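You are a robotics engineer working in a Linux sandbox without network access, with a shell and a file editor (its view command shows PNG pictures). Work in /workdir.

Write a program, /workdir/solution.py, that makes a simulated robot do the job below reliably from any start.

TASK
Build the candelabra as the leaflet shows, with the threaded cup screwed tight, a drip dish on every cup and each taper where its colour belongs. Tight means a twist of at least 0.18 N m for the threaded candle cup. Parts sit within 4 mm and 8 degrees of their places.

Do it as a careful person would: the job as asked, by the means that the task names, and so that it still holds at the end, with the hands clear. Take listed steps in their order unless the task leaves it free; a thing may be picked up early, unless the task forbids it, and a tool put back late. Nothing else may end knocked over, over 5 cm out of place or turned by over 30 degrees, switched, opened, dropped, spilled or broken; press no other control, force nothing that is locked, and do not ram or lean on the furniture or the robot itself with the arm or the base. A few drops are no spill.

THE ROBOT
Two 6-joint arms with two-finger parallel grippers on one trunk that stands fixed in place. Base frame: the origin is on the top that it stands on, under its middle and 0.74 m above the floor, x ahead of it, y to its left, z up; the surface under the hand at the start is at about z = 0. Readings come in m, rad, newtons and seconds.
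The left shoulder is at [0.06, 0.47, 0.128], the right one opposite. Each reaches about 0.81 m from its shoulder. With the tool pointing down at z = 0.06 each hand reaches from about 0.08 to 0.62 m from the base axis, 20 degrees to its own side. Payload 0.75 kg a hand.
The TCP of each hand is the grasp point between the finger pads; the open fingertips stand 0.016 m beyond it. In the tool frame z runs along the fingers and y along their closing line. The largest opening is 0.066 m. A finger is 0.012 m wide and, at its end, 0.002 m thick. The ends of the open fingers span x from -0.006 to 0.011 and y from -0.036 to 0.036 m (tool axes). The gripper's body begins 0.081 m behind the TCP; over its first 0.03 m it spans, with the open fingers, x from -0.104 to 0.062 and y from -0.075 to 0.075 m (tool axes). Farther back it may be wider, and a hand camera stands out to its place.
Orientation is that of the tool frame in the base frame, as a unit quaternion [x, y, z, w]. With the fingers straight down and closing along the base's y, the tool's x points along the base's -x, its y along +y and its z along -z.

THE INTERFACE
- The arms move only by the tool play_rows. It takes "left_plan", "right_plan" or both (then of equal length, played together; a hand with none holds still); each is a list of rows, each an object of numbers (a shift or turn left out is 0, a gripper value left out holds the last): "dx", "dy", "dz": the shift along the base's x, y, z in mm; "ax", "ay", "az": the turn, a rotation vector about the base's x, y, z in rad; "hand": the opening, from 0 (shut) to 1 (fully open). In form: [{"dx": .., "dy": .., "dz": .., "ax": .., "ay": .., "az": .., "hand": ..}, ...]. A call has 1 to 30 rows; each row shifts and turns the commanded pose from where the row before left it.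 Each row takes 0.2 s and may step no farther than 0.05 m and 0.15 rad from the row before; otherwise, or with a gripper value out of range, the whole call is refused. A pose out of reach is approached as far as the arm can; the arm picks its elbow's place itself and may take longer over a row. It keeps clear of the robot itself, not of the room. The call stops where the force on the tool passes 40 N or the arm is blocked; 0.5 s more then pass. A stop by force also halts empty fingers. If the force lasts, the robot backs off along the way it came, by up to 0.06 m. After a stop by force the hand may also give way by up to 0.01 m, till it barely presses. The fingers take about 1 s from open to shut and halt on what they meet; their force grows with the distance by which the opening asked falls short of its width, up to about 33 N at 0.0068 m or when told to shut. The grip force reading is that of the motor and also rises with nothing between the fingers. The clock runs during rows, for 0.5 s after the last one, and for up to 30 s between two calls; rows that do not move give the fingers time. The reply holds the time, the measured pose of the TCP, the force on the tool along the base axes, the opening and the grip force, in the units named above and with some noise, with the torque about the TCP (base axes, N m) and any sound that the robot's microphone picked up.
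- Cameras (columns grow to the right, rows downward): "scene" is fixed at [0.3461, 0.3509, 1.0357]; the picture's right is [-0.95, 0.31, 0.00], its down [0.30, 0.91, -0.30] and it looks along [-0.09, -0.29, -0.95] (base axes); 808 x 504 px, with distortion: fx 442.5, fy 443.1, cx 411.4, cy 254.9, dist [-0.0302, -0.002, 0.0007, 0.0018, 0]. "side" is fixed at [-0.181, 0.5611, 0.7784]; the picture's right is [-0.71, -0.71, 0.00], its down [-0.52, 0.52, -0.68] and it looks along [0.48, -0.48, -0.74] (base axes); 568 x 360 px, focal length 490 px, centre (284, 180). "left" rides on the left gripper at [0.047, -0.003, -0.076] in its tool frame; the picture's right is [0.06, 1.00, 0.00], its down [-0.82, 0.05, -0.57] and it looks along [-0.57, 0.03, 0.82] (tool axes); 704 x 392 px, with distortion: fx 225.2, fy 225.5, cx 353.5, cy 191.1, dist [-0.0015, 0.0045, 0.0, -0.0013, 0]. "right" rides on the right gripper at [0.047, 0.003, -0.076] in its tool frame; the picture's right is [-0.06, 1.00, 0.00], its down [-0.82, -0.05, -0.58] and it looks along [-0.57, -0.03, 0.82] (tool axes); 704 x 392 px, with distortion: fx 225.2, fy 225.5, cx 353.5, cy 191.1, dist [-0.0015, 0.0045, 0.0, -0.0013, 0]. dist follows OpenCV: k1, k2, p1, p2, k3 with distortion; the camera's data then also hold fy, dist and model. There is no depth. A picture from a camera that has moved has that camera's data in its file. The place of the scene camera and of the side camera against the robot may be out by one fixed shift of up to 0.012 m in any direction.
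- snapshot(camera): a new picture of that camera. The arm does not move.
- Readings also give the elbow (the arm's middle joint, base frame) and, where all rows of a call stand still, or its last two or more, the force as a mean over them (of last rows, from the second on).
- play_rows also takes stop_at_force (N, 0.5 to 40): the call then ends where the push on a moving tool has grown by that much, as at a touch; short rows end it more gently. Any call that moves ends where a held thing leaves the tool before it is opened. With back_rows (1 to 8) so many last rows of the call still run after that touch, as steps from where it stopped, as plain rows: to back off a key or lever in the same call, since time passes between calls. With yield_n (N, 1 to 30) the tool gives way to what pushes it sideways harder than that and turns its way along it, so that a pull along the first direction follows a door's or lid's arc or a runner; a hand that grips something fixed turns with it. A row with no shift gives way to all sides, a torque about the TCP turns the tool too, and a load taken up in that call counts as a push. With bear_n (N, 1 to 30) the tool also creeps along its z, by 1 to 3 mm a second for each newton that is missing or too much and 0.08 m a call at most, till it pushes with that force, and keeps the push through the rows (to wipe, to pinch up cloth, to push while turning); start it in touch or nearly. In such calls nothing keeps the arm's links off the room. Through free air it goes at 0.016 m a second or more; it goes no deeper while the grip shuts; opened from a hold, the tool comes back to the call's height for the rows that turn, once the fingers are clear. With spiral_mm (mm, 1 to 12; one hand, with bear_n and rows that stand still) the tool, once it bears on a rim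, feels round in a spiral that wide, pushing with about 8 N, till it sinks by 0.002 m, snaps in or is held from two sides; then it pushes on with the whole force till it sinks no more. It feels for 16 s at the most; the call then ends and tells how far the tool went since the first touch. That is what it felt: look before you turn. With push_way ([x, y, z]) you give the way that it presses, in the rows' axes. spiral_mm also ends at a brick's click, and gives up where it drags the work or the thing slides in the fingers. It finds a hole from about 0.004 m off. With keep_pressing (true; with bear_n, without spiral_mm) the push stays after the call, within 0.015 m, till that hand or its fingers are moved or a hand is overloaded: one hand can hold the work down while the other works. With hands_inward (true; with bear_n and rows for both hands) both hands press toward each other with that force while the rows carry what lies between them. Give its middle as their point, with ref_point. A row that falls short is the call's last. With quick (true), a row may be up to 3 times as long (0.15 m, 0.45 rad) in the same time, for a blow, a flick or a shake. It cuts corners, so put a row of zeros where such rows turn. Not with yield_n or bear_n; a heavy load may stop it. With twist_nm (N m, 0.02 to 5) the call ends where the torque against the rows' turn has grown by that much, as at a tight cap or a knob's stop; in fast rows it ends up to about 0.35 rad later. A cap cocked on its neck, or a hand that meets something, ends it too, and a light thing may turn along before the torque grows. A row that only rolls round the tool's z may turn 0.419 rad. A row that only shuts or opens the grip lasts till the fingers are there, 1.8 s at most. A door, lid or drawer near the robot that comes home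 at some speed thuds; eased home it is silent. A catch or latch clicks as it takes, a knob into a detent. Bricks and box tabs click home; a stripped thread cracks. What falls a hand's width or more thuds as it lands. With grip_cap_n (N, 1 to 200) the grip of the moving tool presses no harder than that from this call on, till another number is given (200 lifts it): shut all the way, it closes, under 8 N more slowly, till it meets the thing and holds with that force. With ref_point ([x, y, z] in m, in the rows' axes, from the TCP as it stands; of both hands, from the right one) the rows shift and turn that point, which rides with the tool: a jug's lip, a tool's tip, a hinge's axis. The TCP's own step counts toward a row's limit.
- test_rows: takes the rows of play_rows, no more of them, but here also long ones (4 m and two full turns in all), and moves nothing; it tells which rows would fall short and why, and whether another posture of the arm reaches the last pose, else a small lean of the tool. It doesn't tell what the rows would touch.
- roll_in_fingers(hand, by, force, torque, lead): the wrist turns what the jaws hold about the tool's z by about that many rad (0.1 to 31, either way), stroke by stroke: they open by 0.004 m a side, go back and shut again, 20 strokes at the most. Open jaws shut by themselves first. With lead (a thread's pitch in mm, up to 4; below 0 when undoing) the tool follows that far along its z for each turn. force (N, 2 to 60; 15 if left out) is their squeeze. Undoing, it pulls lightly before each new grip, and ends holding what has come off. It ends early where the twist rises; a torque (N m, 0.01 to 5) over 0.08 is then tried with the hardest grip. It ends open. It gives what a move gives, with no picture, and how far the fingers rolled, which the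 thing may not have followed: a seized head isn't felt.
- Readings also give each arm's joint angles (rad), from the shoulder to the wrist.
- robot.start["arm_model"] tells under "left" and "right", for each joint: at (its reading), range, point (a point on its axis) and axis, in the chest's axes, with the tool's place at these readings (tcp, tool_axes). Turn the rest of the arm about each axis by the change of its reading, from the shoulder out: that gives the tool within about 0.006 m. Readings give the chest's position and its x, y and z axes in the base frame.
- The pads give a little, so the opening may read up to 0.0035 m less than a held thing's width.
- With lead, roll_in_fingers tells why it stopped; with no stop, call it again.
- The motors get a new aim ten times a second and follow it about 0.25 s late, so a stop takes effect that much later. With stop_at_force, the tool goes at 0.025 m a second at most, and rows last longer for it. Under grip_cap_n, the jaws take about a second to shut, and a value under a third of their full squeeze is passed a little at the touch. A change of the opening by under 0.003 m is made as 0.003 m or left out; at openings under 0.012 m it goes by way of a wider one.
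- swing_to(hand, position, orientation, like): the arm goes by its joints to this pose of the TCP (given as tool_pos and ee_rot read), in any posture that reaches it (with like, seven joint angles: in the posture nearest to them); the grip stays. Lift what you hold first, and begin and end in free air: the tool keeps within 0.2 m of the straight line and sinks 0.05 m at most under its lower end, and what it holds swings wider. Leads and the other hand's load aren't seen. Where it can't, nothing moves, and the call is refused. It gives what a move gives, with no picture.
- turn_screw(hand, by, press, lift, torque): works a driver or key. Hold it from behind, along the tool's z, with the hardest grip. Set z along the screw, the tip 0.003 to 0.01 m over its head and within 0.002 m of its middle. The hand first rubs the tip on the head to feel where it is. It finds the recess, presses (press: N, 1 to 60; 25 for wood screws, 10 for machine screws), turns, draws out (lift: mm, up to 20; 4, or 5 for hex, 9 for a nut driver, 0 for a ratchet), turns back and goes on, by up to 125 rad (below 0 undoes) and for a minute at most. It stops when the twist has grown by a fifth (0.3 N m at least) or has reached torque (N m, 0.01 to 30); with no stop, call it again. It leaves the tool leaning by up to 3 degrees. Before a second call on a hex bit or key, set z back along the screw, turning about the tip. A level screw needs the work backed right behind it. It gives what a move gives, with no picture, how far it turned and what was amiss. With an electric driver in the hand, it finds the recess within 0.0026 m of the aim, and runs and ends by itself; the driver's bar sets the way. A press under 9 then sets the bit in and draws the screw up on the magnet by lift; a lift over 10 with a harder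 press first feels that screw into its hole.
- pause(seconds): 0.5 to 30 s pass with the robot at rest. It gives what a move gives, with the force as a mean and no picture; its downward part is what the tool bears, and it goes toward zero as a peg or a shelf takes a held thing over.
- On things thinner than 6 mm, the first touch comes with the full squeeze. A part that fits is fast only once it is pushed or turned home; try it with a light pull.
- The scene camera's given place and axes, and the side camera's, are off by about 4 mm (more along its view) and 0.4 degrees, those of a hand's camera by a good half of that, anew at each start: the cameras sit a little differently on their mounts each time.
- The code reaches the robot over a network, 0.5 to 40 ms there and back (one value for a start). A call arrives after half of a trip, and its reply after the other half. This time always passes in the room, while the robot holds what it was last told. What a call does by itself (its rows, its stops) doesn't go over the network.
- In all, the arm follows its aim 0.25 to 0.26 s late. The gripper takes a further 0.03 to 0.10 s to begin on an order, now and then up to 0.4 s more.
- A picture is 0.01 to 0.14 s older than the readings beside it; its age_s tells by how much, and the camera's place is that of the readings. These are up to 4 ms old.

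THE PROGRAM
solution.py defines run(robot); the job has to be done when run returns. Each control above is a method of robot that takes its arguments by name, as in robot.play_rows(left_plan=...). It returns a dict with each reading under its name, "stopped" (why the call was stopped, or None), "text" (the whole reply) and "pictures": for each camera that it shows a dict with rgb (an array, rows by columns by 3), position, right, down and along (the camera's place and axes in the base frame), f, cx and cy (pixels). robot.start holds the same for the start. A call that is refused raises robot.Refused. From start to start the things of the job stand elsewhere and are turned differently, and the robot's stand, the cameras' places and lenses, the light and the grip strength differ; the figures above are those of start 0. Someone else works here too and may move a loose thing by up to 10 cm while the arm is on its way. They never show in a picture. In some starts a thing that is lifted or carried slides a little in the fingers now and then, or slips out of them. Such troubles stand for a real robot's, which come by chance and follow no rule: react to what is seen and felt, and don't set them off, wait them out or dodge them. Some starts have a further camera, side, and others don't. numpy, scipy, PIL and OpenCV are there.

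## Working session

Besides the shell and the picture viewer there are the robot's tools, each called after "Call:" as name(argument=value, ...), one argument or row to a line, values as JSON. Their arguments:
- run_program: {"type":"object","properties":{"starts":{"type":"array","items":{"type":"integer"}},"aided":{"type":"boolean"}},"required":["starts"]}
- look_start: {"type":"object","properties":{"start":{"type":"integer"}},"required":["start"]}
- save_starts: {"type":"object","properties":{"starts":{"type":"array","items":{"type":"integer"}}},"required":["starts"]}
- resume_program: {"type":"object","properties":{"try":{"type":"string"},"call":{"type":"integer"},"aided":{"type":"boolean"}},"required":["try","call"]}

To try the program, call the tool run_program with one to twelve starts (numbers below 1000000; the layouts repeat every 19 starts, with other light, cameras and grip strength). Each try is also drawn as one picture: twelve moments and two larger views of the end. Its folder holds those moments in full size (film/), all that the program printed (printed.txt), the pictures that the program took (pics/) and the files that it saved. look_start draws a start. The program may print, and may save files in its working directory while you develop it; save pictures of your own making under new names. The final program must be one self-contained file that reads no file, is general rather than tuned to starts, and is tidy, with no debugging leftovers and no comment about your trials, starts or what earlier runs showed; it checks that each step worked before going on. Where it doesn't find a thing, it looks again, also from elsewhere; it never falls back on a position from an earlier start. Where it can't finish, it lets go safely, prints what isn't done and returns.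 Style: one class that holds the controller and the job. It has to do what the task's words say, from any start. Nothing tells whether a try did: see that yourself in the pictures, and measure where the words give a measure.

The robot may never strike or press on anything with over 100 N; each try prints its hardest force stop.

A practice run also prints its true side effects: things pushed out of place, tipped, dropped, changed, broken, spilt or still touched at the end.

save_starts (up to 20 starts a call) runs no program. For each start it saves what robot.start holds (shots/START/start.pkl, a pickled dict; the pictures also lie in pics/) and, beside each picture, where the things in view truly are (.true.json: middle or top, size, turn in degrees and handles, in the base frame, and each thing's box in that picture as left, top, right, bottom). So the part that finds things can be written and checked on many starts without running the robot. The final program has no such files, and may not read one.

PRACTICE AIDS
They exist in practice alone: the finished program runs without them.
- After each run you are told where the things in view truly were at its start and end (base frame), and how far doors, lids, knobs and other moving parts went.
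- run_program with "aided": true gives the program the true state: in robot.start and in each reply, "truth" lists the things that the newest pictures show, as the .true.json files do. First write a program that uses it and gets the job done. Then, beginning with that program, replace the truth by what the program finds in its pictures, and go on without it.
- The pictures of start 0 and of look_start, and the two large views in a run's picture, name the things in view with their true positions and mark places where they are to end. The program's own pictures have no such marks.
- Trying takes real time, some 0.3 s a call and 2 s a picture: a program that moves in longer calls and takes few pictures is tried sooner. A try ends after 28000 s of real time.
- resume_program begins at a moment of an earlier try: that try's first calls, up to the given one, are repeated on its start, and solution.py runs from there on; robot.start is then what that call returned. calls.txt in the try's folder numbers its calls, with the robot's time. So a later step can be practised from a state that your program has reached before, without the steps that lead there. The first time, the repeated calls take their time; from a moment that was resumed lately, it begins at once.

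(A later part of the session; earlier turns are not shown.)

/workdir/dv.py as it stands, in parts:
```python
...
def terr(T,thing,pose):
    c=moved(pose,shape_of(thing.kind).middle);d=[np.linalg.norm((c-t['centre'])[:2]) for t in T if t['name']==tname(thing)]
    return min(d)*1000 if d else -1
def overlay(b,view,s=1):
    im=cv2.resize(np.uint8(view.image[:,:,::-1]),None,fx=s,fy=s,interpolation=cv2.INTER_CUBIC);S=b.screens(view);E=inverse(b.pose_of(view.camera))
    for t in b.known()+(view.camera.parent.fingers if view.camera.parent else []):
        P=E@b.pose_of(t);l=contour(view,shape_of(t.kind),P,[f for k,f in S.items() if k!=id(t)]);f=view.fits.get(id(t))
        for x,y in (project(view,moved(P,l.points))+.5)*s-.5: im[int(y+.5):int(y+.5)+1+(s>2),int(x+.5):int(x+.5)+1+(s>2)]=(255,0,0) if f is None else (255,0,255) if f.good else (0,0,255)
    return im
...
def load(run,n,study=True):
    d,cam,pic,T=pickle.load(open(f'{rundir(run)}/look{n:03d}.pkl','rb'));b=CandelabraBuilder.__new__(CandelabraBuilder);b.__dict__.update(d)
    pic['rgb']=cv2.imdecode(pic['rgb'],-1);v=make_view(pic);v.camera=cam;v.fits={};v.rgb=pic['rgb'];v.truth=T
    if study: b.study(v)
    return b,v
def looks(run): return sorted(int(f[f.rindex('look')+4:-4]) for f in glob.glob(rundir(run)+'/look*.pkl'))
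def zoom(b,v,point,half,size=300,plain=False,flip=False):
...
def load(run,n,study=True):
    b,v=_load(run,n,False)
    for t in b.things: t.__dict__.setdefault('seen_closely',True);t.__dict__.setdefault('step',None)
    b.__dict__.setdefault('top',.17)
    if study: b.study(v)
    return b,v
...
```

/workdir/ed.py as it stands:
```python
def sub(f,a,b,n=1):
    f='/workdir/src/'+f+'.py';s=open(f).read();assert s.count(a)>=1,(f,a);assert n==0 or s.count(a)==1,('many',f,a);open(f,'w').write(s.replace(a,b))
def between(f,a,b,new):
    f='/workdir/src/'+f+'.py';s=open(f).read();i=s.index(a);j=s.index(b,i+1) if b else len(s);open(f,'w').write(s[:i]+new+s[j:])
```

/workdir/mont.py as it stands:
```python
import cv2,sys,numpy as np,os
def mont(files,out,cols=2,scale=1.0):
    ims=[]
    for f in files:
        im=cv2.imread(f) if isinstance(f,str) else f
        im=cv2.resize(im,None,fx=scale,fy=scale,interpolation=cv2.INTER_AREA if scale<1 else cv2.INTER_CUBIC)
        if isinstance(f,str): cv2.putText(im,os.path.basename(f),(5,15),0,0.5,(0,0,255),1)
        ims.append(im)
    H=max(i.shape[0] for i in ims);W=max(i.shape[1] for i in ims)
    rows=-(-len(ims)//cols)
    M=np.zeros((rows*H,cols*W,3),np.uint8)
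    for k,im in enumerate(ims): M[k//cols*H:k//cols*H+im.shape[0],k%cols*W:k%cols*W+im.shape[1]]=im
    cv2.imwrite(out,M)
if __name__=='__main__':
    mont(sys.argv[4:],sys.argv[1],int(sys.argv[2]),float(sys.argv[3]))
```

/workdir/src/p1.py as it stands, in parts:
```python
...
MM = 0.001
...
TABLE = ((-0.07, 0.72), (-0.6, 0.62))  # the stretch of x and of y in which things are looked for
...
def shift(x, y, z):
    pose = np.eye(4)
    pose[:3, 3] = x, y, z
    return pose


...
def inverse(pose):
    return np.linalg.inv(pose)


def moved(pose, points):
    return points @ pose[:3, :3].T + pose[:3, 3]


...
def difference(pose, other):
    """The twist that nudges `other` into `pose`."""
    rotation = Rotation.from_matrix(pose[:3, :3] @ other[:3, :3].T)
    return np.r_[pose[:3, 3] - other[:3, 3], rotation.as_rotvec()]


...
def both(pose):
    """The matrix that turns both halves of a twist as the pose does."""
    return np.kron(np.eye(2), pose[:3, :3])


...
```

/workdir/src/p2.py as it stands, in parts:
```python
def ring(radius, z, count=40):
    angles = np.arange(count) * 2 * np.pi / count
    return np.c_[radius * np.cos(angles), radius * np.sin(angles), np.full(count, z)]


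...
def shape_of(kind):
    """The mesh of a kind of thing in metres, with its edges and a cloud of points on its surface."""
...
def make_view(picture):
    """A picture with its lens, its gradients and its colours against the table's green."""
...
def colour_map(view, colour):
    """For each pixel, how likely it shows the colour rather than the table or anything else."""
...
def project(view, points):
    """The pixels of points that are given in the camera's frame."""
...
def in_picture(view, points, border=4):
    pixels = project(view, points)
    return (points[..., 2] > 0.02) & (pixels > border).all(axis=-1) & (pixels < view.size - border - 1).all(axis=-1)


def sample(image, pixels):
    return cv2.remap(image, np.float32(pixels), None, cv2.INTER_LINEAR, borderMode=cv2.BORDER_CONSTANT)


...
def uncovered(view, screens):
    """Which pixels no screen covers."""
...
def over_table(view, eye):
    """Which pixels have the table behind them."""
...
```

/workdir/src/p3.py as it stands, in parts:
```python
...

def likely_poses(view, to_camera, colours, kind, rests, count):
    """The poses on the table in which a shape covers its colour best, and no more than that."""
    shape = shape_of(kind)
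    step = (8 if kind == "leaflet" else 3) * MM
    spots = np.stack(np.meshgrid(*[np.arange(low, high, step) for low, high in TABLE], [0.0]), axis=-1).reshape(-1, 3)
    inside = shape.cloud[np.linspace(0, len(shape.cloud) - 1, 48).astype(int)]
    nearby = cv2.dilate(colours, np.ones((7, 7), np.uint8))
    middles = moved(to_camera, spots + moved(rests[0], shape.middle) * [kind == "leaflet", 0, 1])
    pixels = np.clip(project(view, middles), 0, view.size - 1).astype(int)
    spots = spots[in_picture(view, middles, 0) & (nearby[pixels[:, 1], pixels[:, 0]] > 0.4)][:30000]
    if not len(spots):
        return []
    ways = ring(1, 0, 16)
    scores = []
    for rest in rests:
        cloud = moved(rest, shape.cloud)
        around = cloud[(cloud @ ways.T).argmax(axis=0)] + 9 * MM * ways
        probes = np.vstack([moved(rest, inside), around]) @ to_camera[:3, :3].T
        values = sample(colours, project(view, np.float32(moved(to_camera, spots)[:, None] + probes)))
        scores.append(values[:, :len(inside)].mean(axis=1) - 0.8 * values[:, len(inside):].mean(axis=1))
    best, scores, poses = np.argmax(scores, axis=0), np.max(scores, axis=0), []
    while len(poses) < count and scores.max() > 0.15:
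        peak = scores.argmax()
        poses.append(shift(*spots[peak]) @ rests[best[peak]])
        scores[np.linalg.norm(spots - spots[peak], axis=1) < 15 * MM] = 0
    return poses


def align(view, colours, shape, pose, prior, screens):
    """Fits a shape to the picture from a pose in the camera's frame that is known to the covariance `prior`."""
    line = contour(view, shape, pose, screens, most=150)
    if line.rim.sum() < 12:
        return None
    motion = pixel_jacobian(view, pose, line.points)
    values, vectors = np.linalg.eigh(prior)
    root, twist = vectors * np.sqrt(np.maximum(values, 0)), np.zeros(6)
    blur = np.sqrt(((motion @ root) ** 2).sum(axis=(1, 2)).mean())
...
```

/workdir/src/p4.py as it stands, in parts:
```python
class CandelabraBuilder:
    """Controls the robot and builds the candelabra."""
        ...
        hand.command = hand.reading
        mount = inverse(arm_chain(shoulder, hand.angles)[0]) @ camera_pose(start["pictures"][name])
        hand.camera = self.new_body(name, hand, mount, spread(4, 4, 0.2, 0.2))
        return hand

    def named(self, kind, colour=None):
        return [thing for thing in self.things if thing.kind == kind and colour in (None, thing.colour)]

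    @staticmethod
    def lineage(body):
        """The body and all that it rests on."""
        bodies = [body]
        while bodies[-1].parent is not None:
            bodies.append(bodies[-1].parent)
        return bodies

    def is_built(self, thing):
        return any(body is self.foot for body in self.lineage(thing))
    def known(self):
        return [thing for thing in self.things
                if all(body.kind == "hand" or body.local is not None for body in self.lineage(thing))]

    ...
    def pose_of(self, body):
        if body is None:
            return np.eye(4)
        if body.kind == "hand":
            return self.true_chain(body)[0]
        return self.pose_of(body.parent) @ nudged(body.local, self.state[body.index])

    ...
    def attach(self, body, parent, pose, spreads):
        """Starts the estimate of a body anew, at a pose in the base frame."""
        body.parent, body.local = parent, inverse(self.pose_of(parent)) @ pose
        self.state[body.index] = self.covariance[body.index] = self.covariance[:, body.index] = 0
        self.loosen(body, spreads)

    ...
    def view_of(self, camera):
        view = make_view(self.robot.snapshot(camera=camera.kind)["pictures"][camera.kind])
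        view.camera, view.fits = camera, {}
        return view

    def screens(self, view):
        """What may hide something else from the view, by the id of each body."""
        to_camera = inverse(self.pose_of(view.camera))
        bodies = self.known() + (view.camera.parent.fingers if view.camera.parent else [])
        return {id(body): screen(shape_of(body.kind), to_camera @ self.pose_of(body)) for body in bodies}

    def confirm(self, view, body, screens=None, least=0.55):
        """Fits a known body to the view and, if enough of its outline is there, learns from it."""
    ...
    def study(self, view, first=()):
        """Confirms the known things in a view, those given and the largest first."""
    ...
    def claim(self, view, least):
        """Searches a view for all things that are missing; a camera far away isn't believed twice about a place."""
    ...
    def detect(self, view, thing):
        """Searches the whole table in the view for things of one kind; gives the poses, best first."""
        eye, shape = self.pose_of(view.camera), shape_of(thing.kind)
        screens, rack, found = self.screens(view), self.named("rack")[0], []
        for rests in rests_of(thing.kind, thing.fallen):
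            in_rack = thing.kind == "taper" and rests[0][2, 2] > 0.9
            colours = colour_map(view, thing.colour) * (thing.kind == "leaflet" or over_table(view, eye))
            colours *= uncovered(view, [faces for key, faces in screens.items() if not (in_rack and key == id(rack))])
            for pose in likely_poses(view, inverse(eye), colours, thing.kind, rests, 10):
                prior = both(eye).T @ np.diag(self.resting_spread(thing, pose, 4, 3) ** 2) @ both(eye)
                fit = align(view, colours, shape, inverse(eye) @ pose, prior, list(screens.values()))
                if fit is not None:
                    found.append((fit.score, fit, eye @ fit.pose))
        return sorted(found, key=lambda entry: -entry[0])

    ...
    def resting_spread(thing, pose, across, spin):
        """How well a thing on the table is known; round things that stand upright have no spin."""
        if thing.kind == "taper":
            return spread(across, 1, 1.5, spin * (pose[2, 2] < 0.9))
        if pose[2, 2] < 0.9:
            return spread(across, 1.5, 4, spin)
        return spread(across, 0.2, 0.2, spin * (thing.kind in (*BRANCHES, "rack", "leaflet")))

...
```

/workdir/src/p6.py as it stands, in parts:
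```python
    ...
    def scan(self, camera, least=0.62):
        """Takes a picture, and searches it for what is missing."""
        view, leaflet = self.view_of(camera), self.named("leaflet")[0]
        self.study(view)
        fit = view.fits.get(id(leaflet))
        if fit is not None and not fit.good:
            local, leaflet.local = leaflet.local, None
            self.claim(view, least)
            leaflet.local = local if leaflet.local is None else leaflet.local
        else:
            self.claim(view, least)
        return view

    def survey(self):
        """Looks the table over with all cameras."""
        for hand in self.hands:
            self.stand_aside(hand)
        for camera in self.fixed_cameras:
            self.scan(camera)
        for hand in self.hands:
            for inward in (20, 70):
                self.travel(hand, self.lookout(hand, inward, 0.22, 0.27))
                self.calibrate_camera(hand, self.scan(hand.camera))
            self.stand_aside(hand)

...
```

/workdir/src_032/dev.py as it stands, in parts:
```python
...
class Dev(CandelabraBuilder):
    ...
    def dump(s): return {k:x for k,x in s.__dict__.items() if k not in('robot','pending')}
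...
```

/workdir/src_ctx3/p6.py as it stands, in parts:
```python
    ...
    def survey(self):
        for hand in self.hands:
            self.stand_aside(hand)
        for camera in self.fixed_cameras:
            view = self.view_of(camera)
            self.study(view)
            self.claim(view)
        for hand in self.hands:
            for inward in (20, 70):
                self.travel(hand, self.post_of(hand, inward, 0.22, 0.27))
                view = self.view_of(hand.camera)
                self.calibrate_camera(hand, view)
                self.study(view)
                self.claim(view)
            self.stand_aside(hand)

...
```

```bash
cd /workdir && cat a77.py; cat a13.py; cat P.sh; sed -n 1,60p src/p2.py | grep -n -i "leaflet\|trunk\|plinth" ; cat truth.py; ls runs | tail -30; ls shots
```

```text
from dv import *
ims=[]
for run,ns in (('032_start2',(0,2,3)),('032_start15',(0,2,3)),('031_start8',(0,2,3))):
    L=looks(run);print(run,L[:7])
    for n in (L[0],*[x for x in L[:7] if load(run,x,False)[1].camera.kind=='left'][:2]):
        b,v=load(run,n);l=b.named('leaflet')[0];was=l.local is not None;l.local=None
        b.claim(v,.62);keep=l.local;l.local=None;D=b.detect(v,l)
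        print(n,v.camera.kind,was,[('%.2f %.2f'%(s,f.agreement),np.round(p[:2,3]*1000).tolist(),f.size) for s,f,p in D[:3]]);l.local=keep
        im=overlay(b,v);cm=np.uint8(colour_map(v,'white')*255);ims+=[cv2.resize(im,(470,280))]
cv2.imwrite('v/o.png',np.vstack([np.hstack(ims[i:i+3]) for i in range(0,9,3)]))
from dv import *
LEAF=pickle.load(open('leaf.pkl','rb'))
def true_builder(s):
    d=pickle.load(open(f'shots/{s}/start.pkl','rb'));b=CandelabraBuilder(Record(start=d));T=truth(s)
    for th in b.things:
        c=[t for t in T if t['name']==tname(th)]
        if not c: continue
        t=c[0];T.remove(t);P=turn(0,0,t['yaw']*DEGREE)@(turn(0,-np.pi/2,0) if t['tilt']>45 else np.eye(4));P[:3,3]=t['centre']-P[:3,2]*t['size'][2]/2
        if th.kind=='taper':
            P[2,3]=.008
            if th.colour=='cream': b.attach(b.named('rack')[0],None,shift(0,0,-.008)@P,np.zeros(6))
        b.attach(th,None,P,np.zeros(6))
    if s in LEAF and s not in(0,9,15,18): b.attach(b.named('leaflet')[0],None,LEAF[s],np.zeros(6))
    return b
def plan(b):
    L=b.layout();used=b.built_ids();out=[];steps=b.steps_left()
    while steps:
        t0=time.time();st,r=b.next_move(steps,L,used);steps=[x for x in steps if x is not st]
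        p=r[-1].part if r else [p for p in b.named(st.kind,st.colour) if id(p) not in used][0]
        P=L[id(st.holder)][1]@st.place;used.add(id(p));room=b.obstacles({k:e for k,e in L.items() if k not in used}).query(moved(P,shape_of(st.kind).cloud))[0].min()
        out.append((st.colour or st.kind)[:2]+':'+('+'.join('%s%.0f/%.1f'%(l.hand.name[0],np.degrees(np.arccos(-l.grasp.pose[2,2]))*-np.sign(l.grasp.pose[2,0]),l.cost) for l in r) if r else 'XXXX%s'%L[id(p)][1][:2,3])+('(room%.0f)'%(room*1e3) if room<.02 else '')+('[%.0fs]'%(time.time()-t0) if time.time()-t0>3 else ''))
        L[id(p)]=(st.kind,P)
    return ' '.join(out)
if __name__=='__main__':
  for s in eval(sys.argv[1]):
    b=true_builder(s);out=[];t0=time.time();b.note=lambda *v:out.append('%s q%d %.1f scr%.1f;'%(np.round(v[1][:2]*100).tolist(),*v[2:]) if v[3]<np.inf else '-')
    b.drag_foot=lambda l,o:(b.attach(b.foot,None,l.target,np.zeros(6)),out.append("drag %s %.1f"%(l.hand.name,l.cost)));b.arrange()
    print(s,' '.join(out),'%.0fs\n    '%(time.time()-t0),plan(b),flush=True)
#!/bin/bash
cd /workdir; python -c "import dv"; export OMP_NUM_THREADS=1 OPENBLAS_NUM_THREADS=1
timeout 540 python a13.py "list($1)[::2]" > v/a.txt 2>&1 & timeout 540 python a13.py "list($1)[1::2]" > v/b.txt 2>&1; wait; cat v/a.txt v/b.txt | cut -c1-250
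import json,glob,pickle,numpy as np
def truth(s):
    out=[]
    for f in sorted(glob.glob(f'/workdir/shots/{s}/pics/*.true.json')):
        for t in json.load(open(f))['things']:
            if not any(o['name']==t['name'] and np.allclose(o['centre'],t['centre'],atol=.003) for o in out): out.append(t)
    return sorted(out,key=lambda t:t['name'])
if __name__=='__main__':
  for s in range(19):
    d=pickle.load(open(f'shots/{s}/start.pkl','rb'))
    print(s,list(d['pictures']),d['left_tool_pos'],d['right_tool_pos'],d['arm_model']['left']['point'][1],d['arm_model']['right']['point'][1],d['chest position'],d['pictures']['scene']['position'],d['pictures']['scene']['f'],d['pictures']['left']['f'],d['pictures']['left']['rgb'].shape)
    print('   ','; '.join(f"{t['name'].replace('candelabra ','').replace('china ','').replace('drip ','').replace('threaded candle ','')} {t['centre'][0]},{t['centre'][1]} {t['yaw']:.0f}"+(f" t{t['tilt']}" if t['tilt'] else '') for t in truth(s) if 'taper' not in t['name'] or 'cream' in t['name']))
018_start8
019_start12
030_start12
030_start2
030_start3
030_start6
031_start0
031_start1
031_start10
031_start11
031_start12
031_start13
031_start4
031_start5
031_start6
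031_start7
031_start8
031_start9
032_start11
032_start14
032_start15
032_start16
032_start17
032_start18
032_start2
032_start3
032_start4
032_start5
032_start6
032_start7
0
1
10
11
12
13
14
15
16
17
18
2
3
4
5
6
7
8
9
```

```bash
cd /workdir && sed -n 1,94p src/p2.py | grep -n -i -A2 "leaflet\|trunk\|plinth" ; python -c "
from dv import *
L=pickle.load(open('leaf.pkl','rb'))
for s,P in sorted(L.items()): print(s,P[:3,3]*1000,np.degrees(np.arctan2(P[1,0],P[0,0])))
s=shape_of('leaflet');print(s.vertices*1000, s.quads)
ims=[]
for s in range(19):
    d=pickle.load(open(f'shots/{s}/start.pkl','rb'));b=CandelabraBuilder(Record(start=d));v=make_view(d['pictures']['scene']);v.camera=b.fixed_cameras[0];v.fits={}
    b.attach(b.named('leaflet')[0],None,L[s],np.zeros(6));ims.append(cv2.resize(overlay(b,v,2),(404,252),interpolation=cv2.INTER_AREA))
ims.append(ims[0]*0)
cv2.imwrite('v/o.png',np.vstack([np.hstack(ims[i:i+4]) for i in range(0,20,4)]))
"
```

```text
63:        "leaflet": [prism([(0, 3, -210, 210, 0), (155, 158, -210, 210, 252)])],
64:        "plinth": [lathe([(0, 0), (95, 0), (95, 20), (55, 20), (55, 40), (0, 40)], 16)],
65:        "trunk": [np.concatenate([lathe([(0, 0), (50, 0), (50, 35), (35, 80)], 16),
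66-                                  lathe([(35, 600), (0, 600)], 16) - [165, 0, 0]])],
67-    }[kind]
0 [553.12 243.84   0.  ] 3.6535055370084883
1 [550.26 325.58  -0.  ] 0.4652395254459686
2 [496. 253.   0.] 0.0
3 [497.81 321.23   0.18] -8.663859051982953
4 [547.06 228.58   0.11] 0.8035923534207658
5 [549.42 249.04   0.2 ] 0.155251863237488
6 [516.83 174.56   0.19] 1.6342685336462706
7 [489.97 344.55   0.04] -2.256204560587615
8 [546. 302.   0.] 0.0
9 [541.55 116.02   0.31] 2.0624780223219945
10 [551.09 307.     0.13] -0.01731343712840525
11 [504.13 396.61   0.08] -0.02499115788290563
12 [522.79 265.49   0.11] 3.3994833209601447
13 [486.36 407.29   0.04] -7.739666352522617
14 [556.35 245.96   0.26] 2.6599918176956368
15 [545. 242.   0.] 0.0
16 [541.55 260.78   0.1 ] 2.9499892813000734
17 [470.77 268.58   0.01] 1.0348634787958502
18 [531.49 219.92   0.13] -6.356337554177448
[[   1.5    0.     0. ]
 [   1.5    0.     0. ]
 [   1.5    0.     0. ]
 [   1.5    0.     0. ]
 [   3.  -210.     0. ]
 [   3.   210.     0. ]
 [   0.   210.     0. ]
 [   0.  -210.     0. ]
 [ 158.  -210.   252. ]
 [ 158.   210.   252. ]
 [ 155.   210.   252. ]
 [ 155.  -210.   252. ]
 [ 156.5    0.   252. ]
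 [ 156.5    0.   252. ]
 [ 156.5    0.   252. ]
 [ 156.5    0.   252. ]] [[ 0  1  5  4]
 [ 1  2  6  5]
 [ 2  3  7  6]
 [ 3  0  4  7]
 [ 4  5  9  8]
 [ 5  6 10  9]
 [ 6  7 11 10]
 [ 7  4  8 11]
 [ 8  9 13 12]
 [ 9 10 14 13]
 [10 11 15 14]
 [11  8 12 15]]
```

View /workdir/v/o.png

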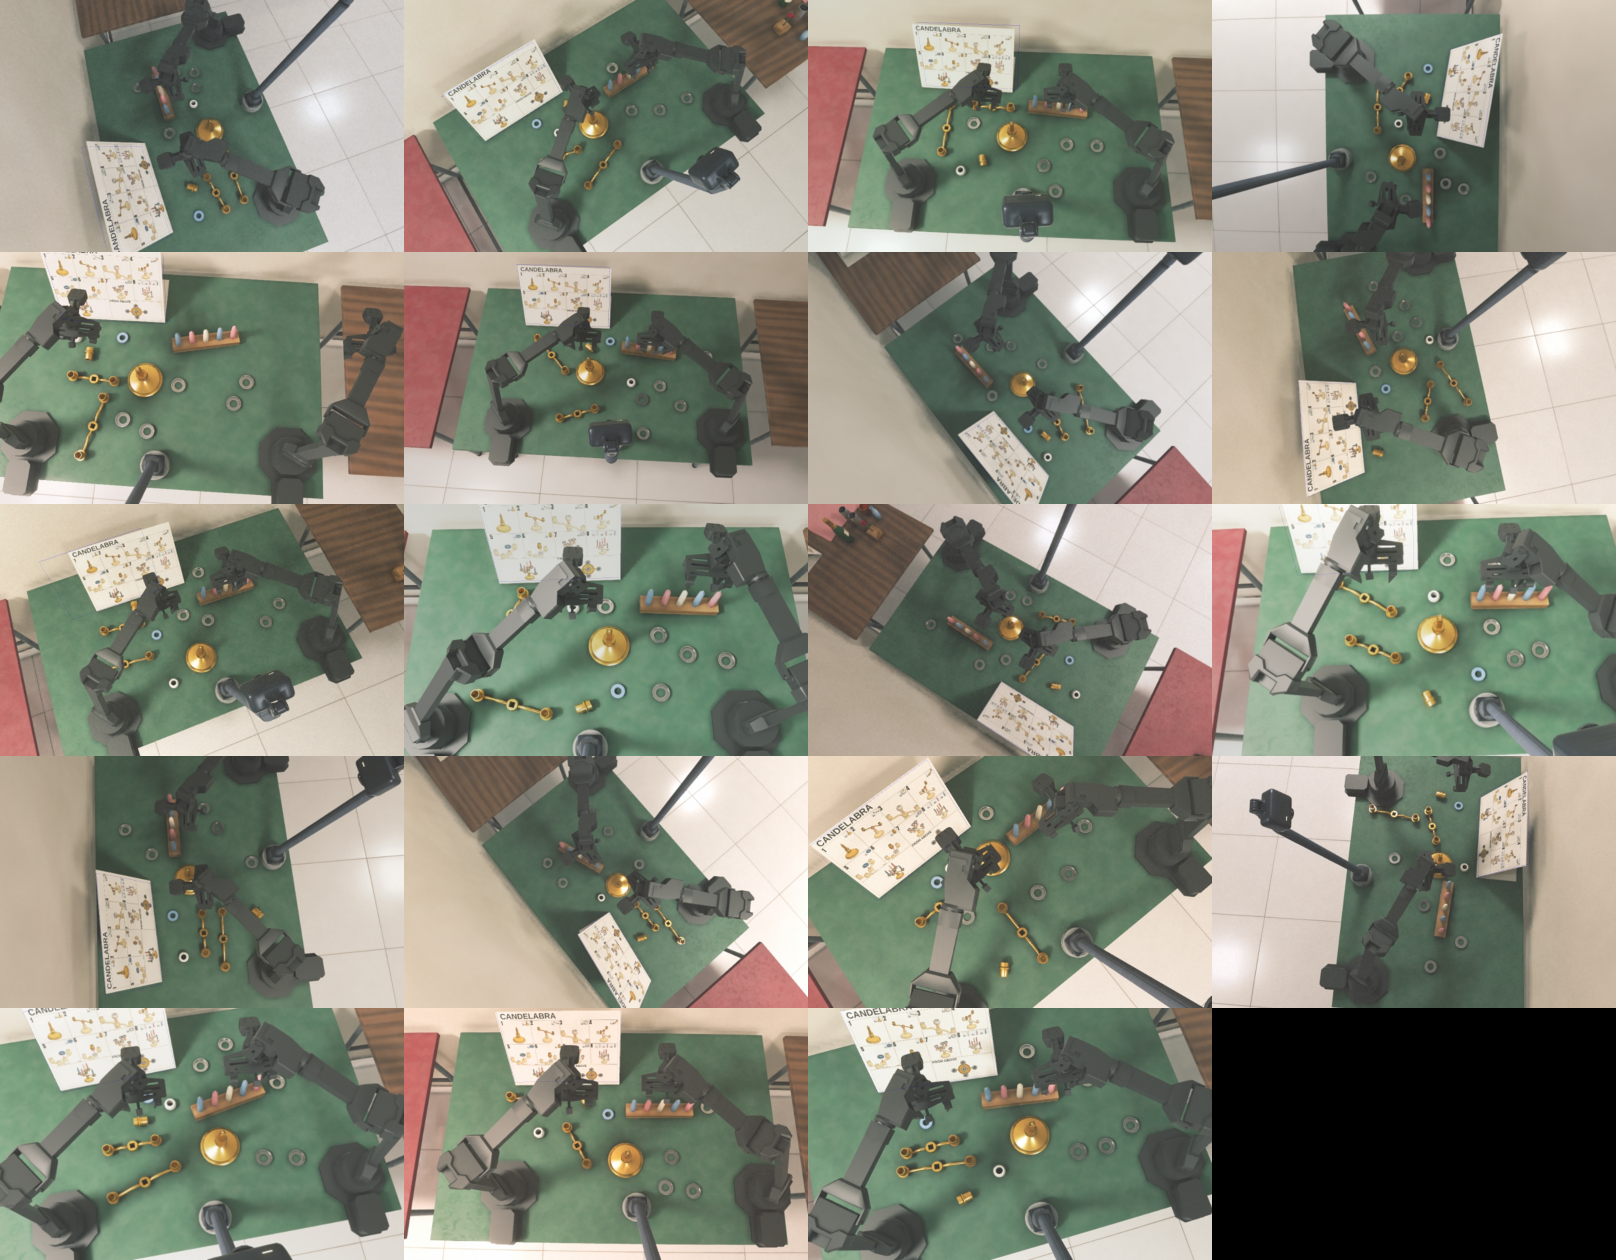

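```bash
cd /workdir && python -c "
from dv import *
L=pickle.load(open('leaf.pkl','rb'))
ims=[]
for run in ('032_start2','031_start8','032_start15','031_start1','032_start6','031_start10'):
    s=int(run.split('start')[1]);b,v=load(run,looks(run)[0],False)
    b.attach(b.named('leaflet')[0],None,L[s],np.zeros(6));ims.append(zoom(b,v,moved(L[s],[.07,0,.12]),.33,500))
cv2.imwrite('v/o.png',np.vstack([np.hstack(ims[i:i+3]) for i in range(0,6,3)]))
"
```

```text
(no output)
```

View /workdir/v/o.png

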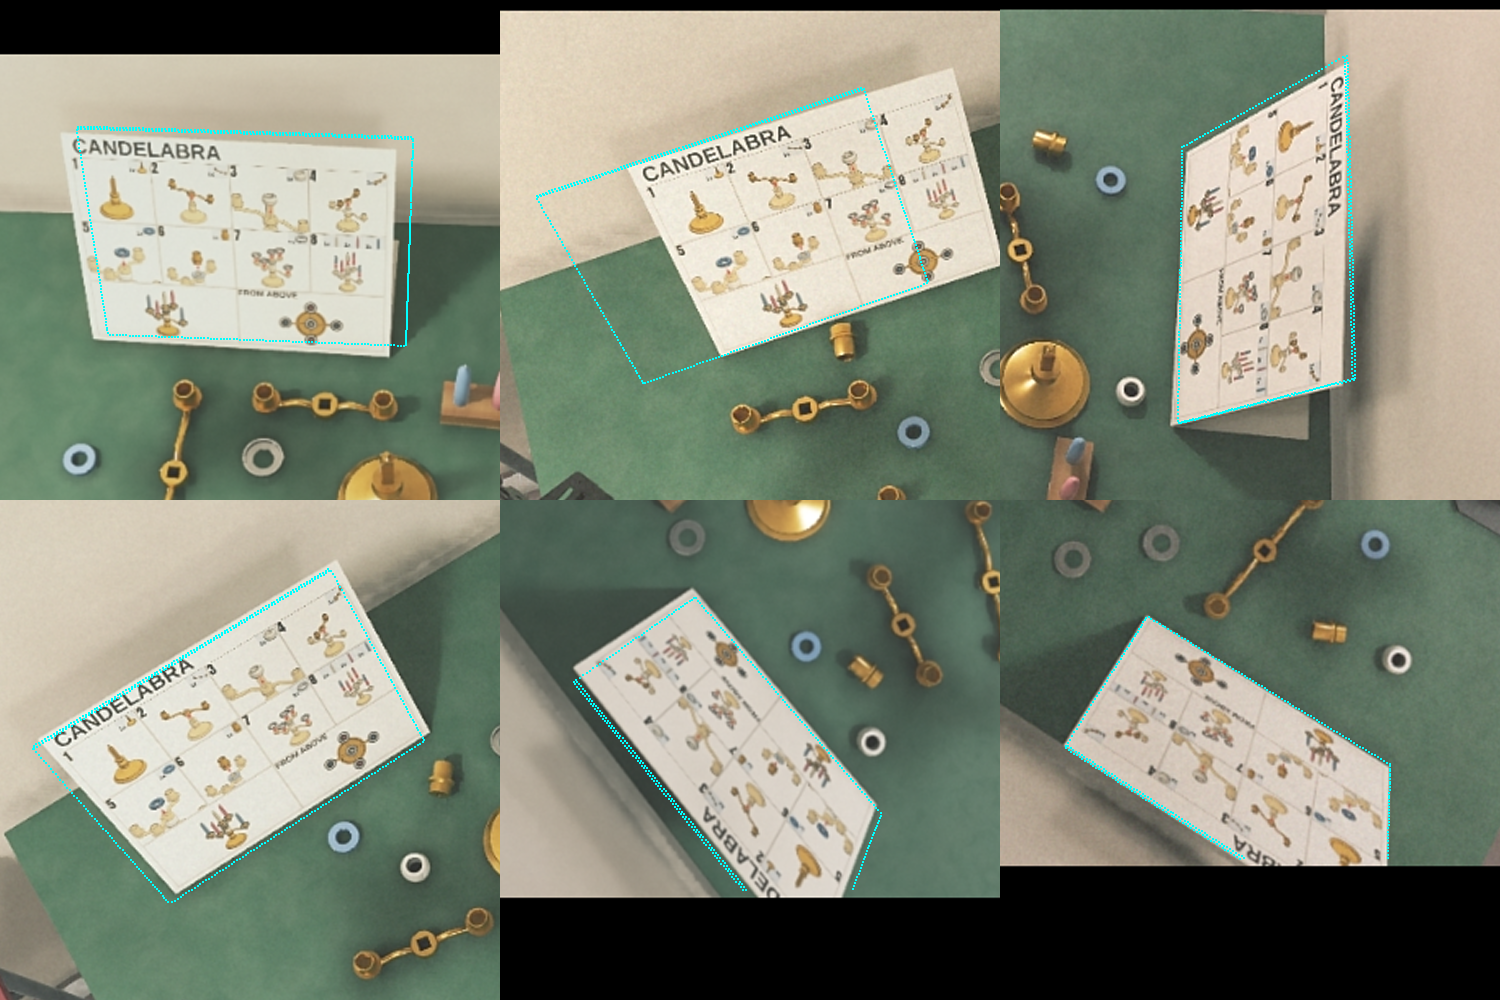

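```bash
cd /workdir && cat > e_10.py <<'EOF'
from ed import *
between('p3','def likely_poses(','def align(','''def probes_of(kind, rest):
    """Points that show the colour of a resting thing, and points round it that don't."""
    if kind == "leaflet":  # only its lower part stands out against the table
        def frame(margin):
            places = [(across, -margin) for across in np.linspace(-195, 195, 16)]
            places += [(side * (210 + margin), up) for side in (1, -1) for up in np.linspace(15, 90, 8)]
            return moved(rest, np.array(places) @ [[0, 1, 0], [0.524, 0, 0.852]] * MM)

        return frame(-10), frame(12)
    cloud, ways = moved(rest, shape_of(kind).cloud), ring(1, 0, 16)
    return cloud[np.linspace(0, len(cloud) - 1, 48).astype(int)], cloud[(cloud @ ways.T).argmax(axis=0)] + 9 * MM * ways


def likely_poses(view, to_camera, colours, kind, rests, count):
    """The poses on the table in which a shape covers its colour best, and no more than that, with their scores."""
    step = (8 if kind == "leaflet" else 3) * MM
    spots = np.stack(np.meshgrid(*[np.arange(low, high, step) for low, high in TABLE], [0.0]), axis=-1).reshape(-1, 3)
    nearby = cv2.dilate(colours, np.ones((7, 7), np.uint8))
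    middles = moved(to_camera, spots + [0, 0, probes_of(kind, rests[0])[0][:, 2].mean()])
    pixels = np.clip(project(view, middles), 0, view.size - 1).astype(int)
    spots = spots[in_picture(view, middles, 0) & (nearby[pixels[:, 1], pixels[:, 0]] > 0.4)][:30000]
    if not len(spots):
        return []
    scores = []
    for rest in rests:
        inside, around = (sample(colours, project(view, np.float32(moved(to_camera, spots)[:, None] + probes @ to_camera[:3, :3].T)))
                          for probes in probes_of(kind, rest))
        scores.append(inside.mean(axis=1) - 0.8 * around.mean(axis=1))
    best, scores, poses = np.argmax(scores, axis=0), np.max(scores, axis=0), []
    while len(poses) < count and scores.max() > 0.15:
        peak = scores.argmax()
        poses.append((scores[peak], shift(*spots[peak]) @ rests[best[peak]]))
        scores[np.linalg.norm(spots - spots[peak], axis=1) < 15 * MM] = 0
    return poses


''')
between('p4','            colours = colour_map(view, thing.colour) * (thing.kind ==','    @staticmethod\n    def resting_spread','''            colours = colour_map(view, thing.colour) * over_table(view, eye)
            colours *= uncovered(view, [faces for key, faces in screens.items() if not (in_rack and key == id(rack))])
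            for cover, pose in likely_poses(view, inverse(eye), colours, thing.kind, rests, 1 if thing.kind == "leaflet" else 10):
                prior = both(eye).T @ np.diag(self.resting_spread(thing, pose, 4, 3) ** 2) @ both(eye)
                fit = align(view, colours, shape, inverse(eye) @ pose, prior, list(screens.values()))
                if fit is not None:
                    found.append((cover if thing.kind == "leaflet" else fit.score, fit, eye @ fit.pose))
        return sorted(found, key=lambda entry: -entry[0] - 0.2 * entry[1].agreement)

''')
sub('p4','bodies = self.known() + (view','bodies = self.known() + self.fixtures + (view')
between('p6','        view, leaflet = self.view_of(camera)','    def survey(','''        view = self.view_of(camera)
        self.study(view)
        self.claim(view, least)
        return view

''')
EOF
python e_10.py && cat > a79.py <<'EOF'
from dv import *
LEAF=pickle.load(open('leaf.pkl','rb'))
for run in sys.argv[1:]:
    s=int(run.split('start')[1]);out=[]
    for n in looks(run)[:6]:
        b,v=load(run,n,False);l=b.named('leaflet')[0];l.local=None
        D=b.detect(v,l)
        if D:
            sc,f,p=D[0];d=difference(p,LEAF[s]);out.append('%s %.2f/%.2f (%.0f %.0f %.0f)'%(v.camera.kind[:2],sc,f.agreement,d[0]*1e3,d[1]*1e3,np.degrees(d[5])))
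        else: out.append(v.camera.kind[:2]+' -')
    print(run,'|'.join(out),flush=True)
EOF
export OMP_NUM_THREADS=1 OPENBLAS_NUM_THREADS=1
python a79.py 031_start{0,1,8,9,10,12,13} 032_start{2,3} > v/a.txt 2>&1 & python a79.py 032_start{4,5,6,7,11,14,15,16,17,18} > v/b.txt 2>&1; wait; cat v/a.txt v/b.txt
```

```text
031_start0 sc 0.88/0.85 (-18 -10 -1)|si 0.58/0.51 (0 -6 -1)|le 0.75/0.98 (-17 -11 -1)|le 0.28/0.21 (-6 -659 29)|ri 0.18/0.14 (-256 -299 -38)|ri 0.67/0.62 (0 32 -1)
031_start1 sc 0.92/0.92 (7 -14 -0)|si 0.56/0.43 (-6 33 1)|le 0.51/0.88 (-19 -10 -5)|le 0.22/0.97 (10 -53 0)|ri -|ri 0.72/0.98 (-3 10 0)
031_start8 sc 0.92/1.00 (-7 -111 -1)|si 0.67/0.58 (16 -128 2)|le 0.63/0.88 (2 -108 -2)|le 0.25/0.26 (-88 -560 33)|ri 0.17/0.24 (-367 -435 7)|ri 0.60/0.62 (-6 -90 -3)
031_start9 sc 0.84/1.00 (-8 -1 -0)|si 0.83/0.89 (-2 -17 -0)|le 0.50/0.79 (19 -10 4)|le 0.23/0.28 (-20 -540 26)|ri 0.33/0.13 (108 -92 -43)|ri 0.53/0.94 (6 -2 -1)
031_start10 sc 0.90/0.60 (2 -2 -1)|si 0.76/0.94 (0 -4 -1)|le 0.56/0.72 (-1 27 -4)|le 0.22/1.00 (8 -11 -1)|ri -|ri 0.65/0.78 (-2 9 -0)
031_start12 sc 0.91/0.78 (-1 -13 0)|si 0.87/0.98 (-7 2 0)|le 0.71/0.55 (-8 -23 1)|le 0.24/0.15 (52 -684 27)|ri 0.17/0.26 (-368 -400 29)|ri 0.77/0.99 (-8 -6 -0)
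031_start13 sc 0.86/0.78 (1 0 -0)|si 0.57/0.93 (-11 0 -0)|le 0.17/0.17 (31 -44 41)|le 0.38/0.92 (10 29 -1)|ri 0.20/0.06 (-326 -676 22)|ri 0.56/0.52 (-24 -50 -8)
032_start2 sc 0.92/1.00 (-13 22 -2)|si 0.89/0.77 (-1 21 -2)|le 0.78/0.62 (37 18 4)|le 0.38/0.90 (12 199 -2)|ri 0.49/0.62 (188 -558 -0)|ri 0.79/0.90 (-0 22 -1)
032_start3 sc 0.89/0.90 (6 -4 -1)|si 0.87/0.93 (0 -2 -1)|le 0.63/0.75 (8 3 1)|le 0.30/0.22 (-9 125 28)|ri 0.20/0.14 (-261 -315 -26)|ri 0.76/0.77 (-4 6 1)
032_start4 sc 0.87/0.63 (7 9 -0)|si 0.86/0.83 (7 -3 0)|le 0.69/0.76 (15 11 4)|le 0.22/0.96 (7 35 -1)|ri -|ri 0.60/0.36 (17 49 -4)
032_start5 sc 0.92/0.87 (-9 -6 0)|si 0.84/0.79 (-7 -5 0)|le 0.73/0.82 (10 21 0)|le 0.27/0.99 (-10 200 -0)|ri 0.16/0.09 (-357 -563 23)|ri 0.79/0.97 (-4 10 -0)
032_start6 sc 0.88/0.63 (-5 -13 -0)|si 0.68/0.58 (-2 -12 -1)|le 0.52/0.68 (-18 4 -6)|le 0.20/0.29 (55 -653 29)|ri 0.21/0.25 (-361 -313 33)|ri 0.57/0.94 (3 -8 0)
032_start7 sc 0.91/0.70 (2 -4 -1)|si 0.69/0.65 (-5 -8 -1)|le 0.62/1.00 (-9 -16 -1)|le 0.33/0.30 (-31 107 13)|ri 0.43/0.69 (218 -643 2)|ri 0.71/0.80 (-8 8 0)
032_start11 sc 0.84/0.75 (6 -15 -0)|si 0.68/0.83 (-6 -6 -0)|le 0.43/0.43 (30 -114 -0)|le 0.39/0.66 (204 -768 1)|ri 0.20/0.68 (211 -692 -1)|ri 0.65/0.73 (-7 5 0)
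032_start14 sc 0.92/0.54 (5 -8 -0)|si 0.80/0.67 (-9 -7 -1)|le 0.75/0.59 (-5 35 -4)|le 0.24/1.00 (-1 -1 -0)|ri 0.17/0.14 (-74 -381 -42)|ri 0.58/0.47 (1 24 -1)
032_start15 sc 0.86/0.67 (-2 -5 -2)|si 0.49/0.27 (54 -22 -8)|le 0.54/0.69 (-8 -34 -1)|le 0.39/0.58 (145 -594 -1)|ri -|ri 0.57/0.43 (-5 5 -7)
032_start16 sc 0.89/0.97 (4 3 -1)|si 0.86/0.79 (-2 3 -0)|le 0.72/0.70 (-10 -14 3)|le 0.25/1.00 (16 -12 -1)|ri 0.16/0.23 (-332 -271 -24)|ri 0.77/0.75 (5 2 -0)
032_start17 sc 0.91/0.81 (-14 -2 0)|si 0.75/0.81 (-2 -5 -0)|le 0.59/0.54 (9 -5 2)|le 0.44/0.80 (2 194 0)|ri 0.21/0.55 (241 -677 -4)|ri 0.74/0.94 (6 13 1)
032_start18 sc 0.92/0.89 (-3 -1 -0)|si 0.48/0.61 (-3 1 -1)|le 0.56/0.81 (-4 16 -4)|le 0.23/0.94 (11 66 -2)|ri 0.21/0.19 (-405 -407 23)|ri 0.60/0.81 (-0 1 -0)
```

```bash
cd /workdir && python - <<'EOF'
from dv import *
LEAF=pickle.load(open('leaf.pkl','rb'))
for run in ('032_start2','031_start8','032_start15'):
    s=int(run.split('start')[1]);b,v=load(run,looks(run)[0],False);l=b.named('leaflet')[0];l.local=None
    LEAF[s]=b.detect(v,l)[0][2]
pickle.dump(LEAF,open('leaf.pkl','wb'))
EOF
sed -i 's/ and s not in(0,9,15,18)//' a13.py
cat > a80.py <<'EOF'
from dv import *
# absence statistics: things in place, and the same things shifted
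rng=np.random.default_rng(0);rows=[]
for run in sys.argv[2:]:
    L=looks(run)
    for n in L[6::5]:
        b,v=load(run,n)
        if not v.truth: continue
        for t in b.known():
            f=v.fits.get(id(t))
            if t.parent is None and f is not None and t.kind not in('rack','leaflet'):
                e=terr(v.truth,t,b.pose_of(t));rows.append((run,n,v.camera.kind,t.kind,e,f.table,f.colour,f.agreement,f.size,f.good,0))
                if rng.random()<.3:
                    keep=t.local,b.state.copy(),b.covariance.copy();a=rng.random()*7;r=rng.uniform(.03,.1);t.local=shift(r*np.cos(a),r*np.sin(a),0)@t.local
                    b.confirm(v,t);f=v.fits[id(t)];t.local,b.state,b.covariance=keep
                    if f: rows.append((run,n,v.camera.kind,t.kind,r*1e3,f.table,f.colour,f.agreement,f.size,f.good,1))
pickle.dump(rows,open(sys.argv[1],'wb'))
EOF
export OMP_NUM_THREADS=1 OPENBLAS_NUM_THREADS=1
time (timeout 560 python a80.py v/r1.pkl 031_start{0,1,8,9,10,12,13} 032_start{2,3} & timeout 560 python a80.py v/r2.pkl 032_start{4,5,6,7,11,14,15,16,17,18} ; wait)
```

```text
real	1m36.223s
user	2m53.346s
sys	0m1.246s
```

```bash
cd /workdir && cat > a81.py <<'EOF'
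import pickle,numpy as np
R=pickle.load(open('v/r1.pkl','rb'))+pickle.load(open('v/r2.pkl','rb'))
for tb,cl,ag,sz in((.6,.15,.35,20),(.5,.12,.35,20),(.45,.1,.4,20),(.4,.1,.4,20),(.3,.1,.4,20),(.6,.15,.35,30)):
  print(tb,cl,ag,sz)
  gone=lambda r:r[5]>tb and r[6]<cl and r[7]<ag and r[8]>sz
  for cams in(('scene','side'),('left','right')):
    o=[]
    for k in sorted({r[3] for r in R}):
        N=[r for r in R if r[3]==k and r[2] in cams and not r[10] and 0<=r[4]<8];P=[r for r in R if r[3]==k and r[2] in cams and r[10]]
        o.append('%s %d/%d %d/%d'%(k[:5],sum(map(gone,N)),len(N),sum(map(gone,P)),len(P)))
    print('   ',cams[0],'; '.join(o))
gone=lambda r:r[5]>.45 and r[6]<.12 and r[7]<.4 and r[8]>20
for r in R:
    if not r[10] and gone(r): print(r[:4],np.round(r[4:9],2))
EOF
python a81.py | head -90
```

```text
0.6 0.15 0.35 20
    scene bead 0/0 0/0; colla 0/0 0/0; cup 0/0 0/0; dish 0/0 0/0; foot 0/1 0/0; long  0/0 0/0; short 0/0 0/0; taper 0/0 0/0
    left bead 0/31 7/9; colla 0/29 7/8; cup 0/41 6/9; dish 0/532 81/133; foot 0/309 6/73; long  0/2 1/1; short 0/18 2/6; taper 0/742 46/163
0.5 0.12 0.35 20
    scene bead 0/0 0/0; colla 0/0 0/0; cup 0/0 0/0; dish 0/0 0/0; foot 0/1 0/0; long  0/0 0/0; short 0/0 0/0; taper 0/0 0/0
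    left bead 0/31 5/9; colla 0/29 7/8; cup 0/41 6/9; dish 0/532 84/133; foot 0/309 7/73; long  0/2 1/1; short 0/18 3/6; taper 0/742 52/163
0.45 0.1 0.4 20
    scene bead 0/0 0/0; colla 0/0 0/0; cup 0/0 0/0; dish 0/0 0/0; foot 0/1 0/0; long  0/0 0/0; short 0/0 0/0; taper 0/0 0/0
    left bead 0/31 4/9; colla 0/29 6/8; cup 0/41 6/9; dish 0/532 81/133; foot 0/309 6/73; long  0/2 1/1; short 0/18 3/6; taper 0/742 57/163
0.4 0.1 0.4 20
    scene bead 0/0 0/0; colla 0/0 0/0; cup 0/0 0/0; dish 0/0 0/0; foot 0/1 0/0; long  0/0 0/0; short 0/0 0/0; taper 0/0 0/0
    left bead 0/31 4/9; colla 0/29 6/8; cup 0/41 6/9; dish 0/532 83/133; foot 0/309 7/73; long  0/2 1/1; short 0/18 4/6; taper 0/742 63/163
0.3 0.1 0.4 20
    scene bead 0/0 0/0; colla 0/0 0/0; cup 0/0 0/0; dish 0/0 0/0; foot 0/1 0/0; long  0/0 0/0; short 0/0 0/0; taper 0/0 0/0
    left bead 0/31 4/9; colla 0/29 6/8; cup 0/41 6/9; dish 0/532 84/133; foot 0/309 7/73; long  0/2 1/1; short 0/18 4/6; taper 0/742 74/163
0.6 0.15 0.35 30
    scene bead 0/0 0/0; colla 0/0 0/0; cup 0/0 0/0; dish 0/0 0/0; foot 0/1 0/0; long  0/0 0/0; short 0/0 0/0; taper 0/0 0/0
    left bead 0/31 7/9; colla 0/29 7/8; cup 0/41 6/9; dish 0/532 77/133; foot 0/309 6/73; long  0/2 1/1; short 0/18 2/6; taper 0/742 44/163
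('032_start11', 26, 'left', 'foot') [1.0042e+02 9.6000e-01 0.0000e+00 1.0000e-02 2.7400e+02]
```

```bash
cd /workdir && sed -e "s/for n in L\[6::5\]:/for n in L[:2]*3:/" -e "s/b,v=load(run,n)$/b,v=load(run,n,False);b=load(run,L[6],False)[0];c=[c for c in b.fixed_cameras if c.kind==v.camera.kind]\n        if not c: continue\n        v.camera=c[0];b.study(v)/" a80.py > a80b.py
export OMP_NUM_THREADS=1 OPENBLAS_NUM_THREADS=1
time (timeout 560 python a80b.py v/r1.pkl 031_start{0,1,8,9,10,12,13} 032_start{2,3} & timeout 560 python a80b.py v/r2.pkl 032_start{4,5,6,7,11,14,15,16,17,18} ; wait); python a81.py | grep -v "^    left" | head -50; python - <<'EOF'
import pickle,numpy as np
R=pickle.load(open('/workdir/v/r1.pkl','rb'))+pickle.load(open('/workdir/v/r2.pkl','rb'))
np.set_printoptions(precision=2,suppress=True)
for k in sorted({r[3] for r in R}):
    for p in(0,1):
        A=np.array([r[5:10] for r in R if r[3]==k and r[10]==p and (p or 0<=r[4]<8)],float)
        print(k,p,len(A),'table',np.percentile(A[:,0],[5,50,95,100]),'col',np.percentile(A[:,1],[0,5,50,95]),'ag',np.percentile(A[:,2],[0,5,50,95]),'size',np.percentile(A[:,3],[5,50]),'good %.2f'%A[:,4].mean())
EOF
```

```text
0.6 0.15 0.35 20
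    scene bead 0/69 15/18; colla 0/57 18/23; cup 0/78 14/18; dish 0/429 79/125; foot 0/114 2/37; long  0/108 17/35; short 0/114 20/35; taper 0/543 72/149
0.5 0.12 0.35 20
    scene bead 0/69 15/18; colla 0/57 18/23; cup 0/78 14/18; dish 0/429 75/125; foot 0/114 0/37; long  0/108 19/35; short 0/114 22/35; taper 0/543 76/149
0.45 0.1 0.4 20
    scene bead 0/69 15/18; colla 0/57 16/23; cup 0/78 14/18; dish 0/429 75/125; foot 0/114 0/37; long  0/108 18/35; short 0/114 22/35; taper 0/543 79/149
0.4 0.1 0.4 20
    scene bead 0/69 15/18; colla 0/57 16/23; cup 0/78 15/18; dish 0/429 75/125; foot 0/114 0/37; long  0/108 19/35; short 0/114 25/35; taper 0/543 82/149
0.3 0.1 0.4 20
    scene bead 0/69 16/18; colla 0/57 16/23; cup 0/78 15/18; dish 0/429 76/125; foot 0/114 0/37; long  0/108 21/35; short 0/114 25/35; taper 0/543 85/149
0.6 0.15 0.35 30
    scene bead 0/69 15/18; colla 0/57 16/23; cup 0/78 14/18; dish 0/429 78/125; foot 0/114 2/37; long  0/108 17/35; short 0/114 20/35; taper 0/543 36/149
bead 0 69 table [0.   0.   0.01 0.02] col [0.55 0.72 0.87 0.92] ag [0.72 0.74 0.95 1.  ] size [31. 39.] good 1.00
bead 1 18 table [0.38 0.9  0.97 0.98] col [0.   0.   0.   0.06] ag [0.   0.   0.08 0.33] size [31.85 36.5 ] good 0.00
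collar 0 57 table [0.   0.   0.   0.01] col [0.42 0.59 0.89 0.92] ag [0.16 0.53 0.73 1.  ] size [39.2 49. ] good 0.95
collar 1 23 table [0.55 0.93 0.99 0.99] col [0.   0.   0.   0.22] ag [0.   0.   0.02 0.23] size [28.1 45. ] good 0.00
cup 0 78 table [0.   0.   0.   0.01] col [0.06 0.43 0.78 0.89] ag [0.13 0.21 0.63 0.76] size [32.  45.5] good 0.73
cup 1 18 table [0.17 0.82 0.98 0.98] col [0.  0.  0.  0.1] ag [0.   0.   0.08 0.3 ] size [34.85 43.  ] good 0.00
dish 0 429 table [0.   0.03 0.24 0.43] col [0.38 0.5  0.82 0.88] ag [0.28 0.74 0.81 0.94] size [47. 70.] good 0.95
dish 1 125 table [0.38 0.87 0.98 0.98] col [0.   0.   0.03 0.33] ag [0.   0.   0.05 0.23] size [37.2 72. ] good 0.00
foot 0 114 table [0. 0. 0. 0.] col [0.26 0.3  0.85 0.89] ag [0.39 0.43 0.88 0.97] size [ 72.15 149.  ] good 0.92
foot 1 37 table [0.08 0.49 0.78 0.79] col [0.05 0.1  0.3  0.45] ag [0.04 0.08 0.18 0.33] size [ 70. 123.] good 0.00
long arm 0 108 table [0. 0. 0. 0.] col [0.3  0.5  0.79 0.9 ] ag [0.33 0.59 0.87 0.94] size [103.75 177.5 ] good 0.97
long arm 1 35 table [0.14 0.64 0.92 0.96] col [0.   0.   0.04 0.28] ag [0.   0.01 0.13 0.3 ] size [104.1 155. ] good 0.00
short arm 0 114 table [0. 0. 0. 0.] col [0.19 0.24 0.8  0.9 ] ag [0.31 0.44 0.86 0.92] size [ 78.45 147.  ] good 0.87
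short arm 1 35 table [0.13 0.77 0.95 0.95] col [0.   0.   0.03 0.35] ag [0.   0.   0.11 0.33] size [ 91.5 151. ] good 0.00
taper 0 543 table [0.   0.   0.   0.11] col [0.   0.6  0.89 0.91] ag [0.03 0.44 0.92 1.  ] size [15. 23.] good 0.92
taper 1 149 table [0.   0.66 0.97 0.98] col [0.   0.   0.   0.31] ag [0.   0.   0.12 0.5 ] size [17.4 30. ] good 0.02
real	0m29.544s
user	0m53.819s
sys	0m0.355s
```

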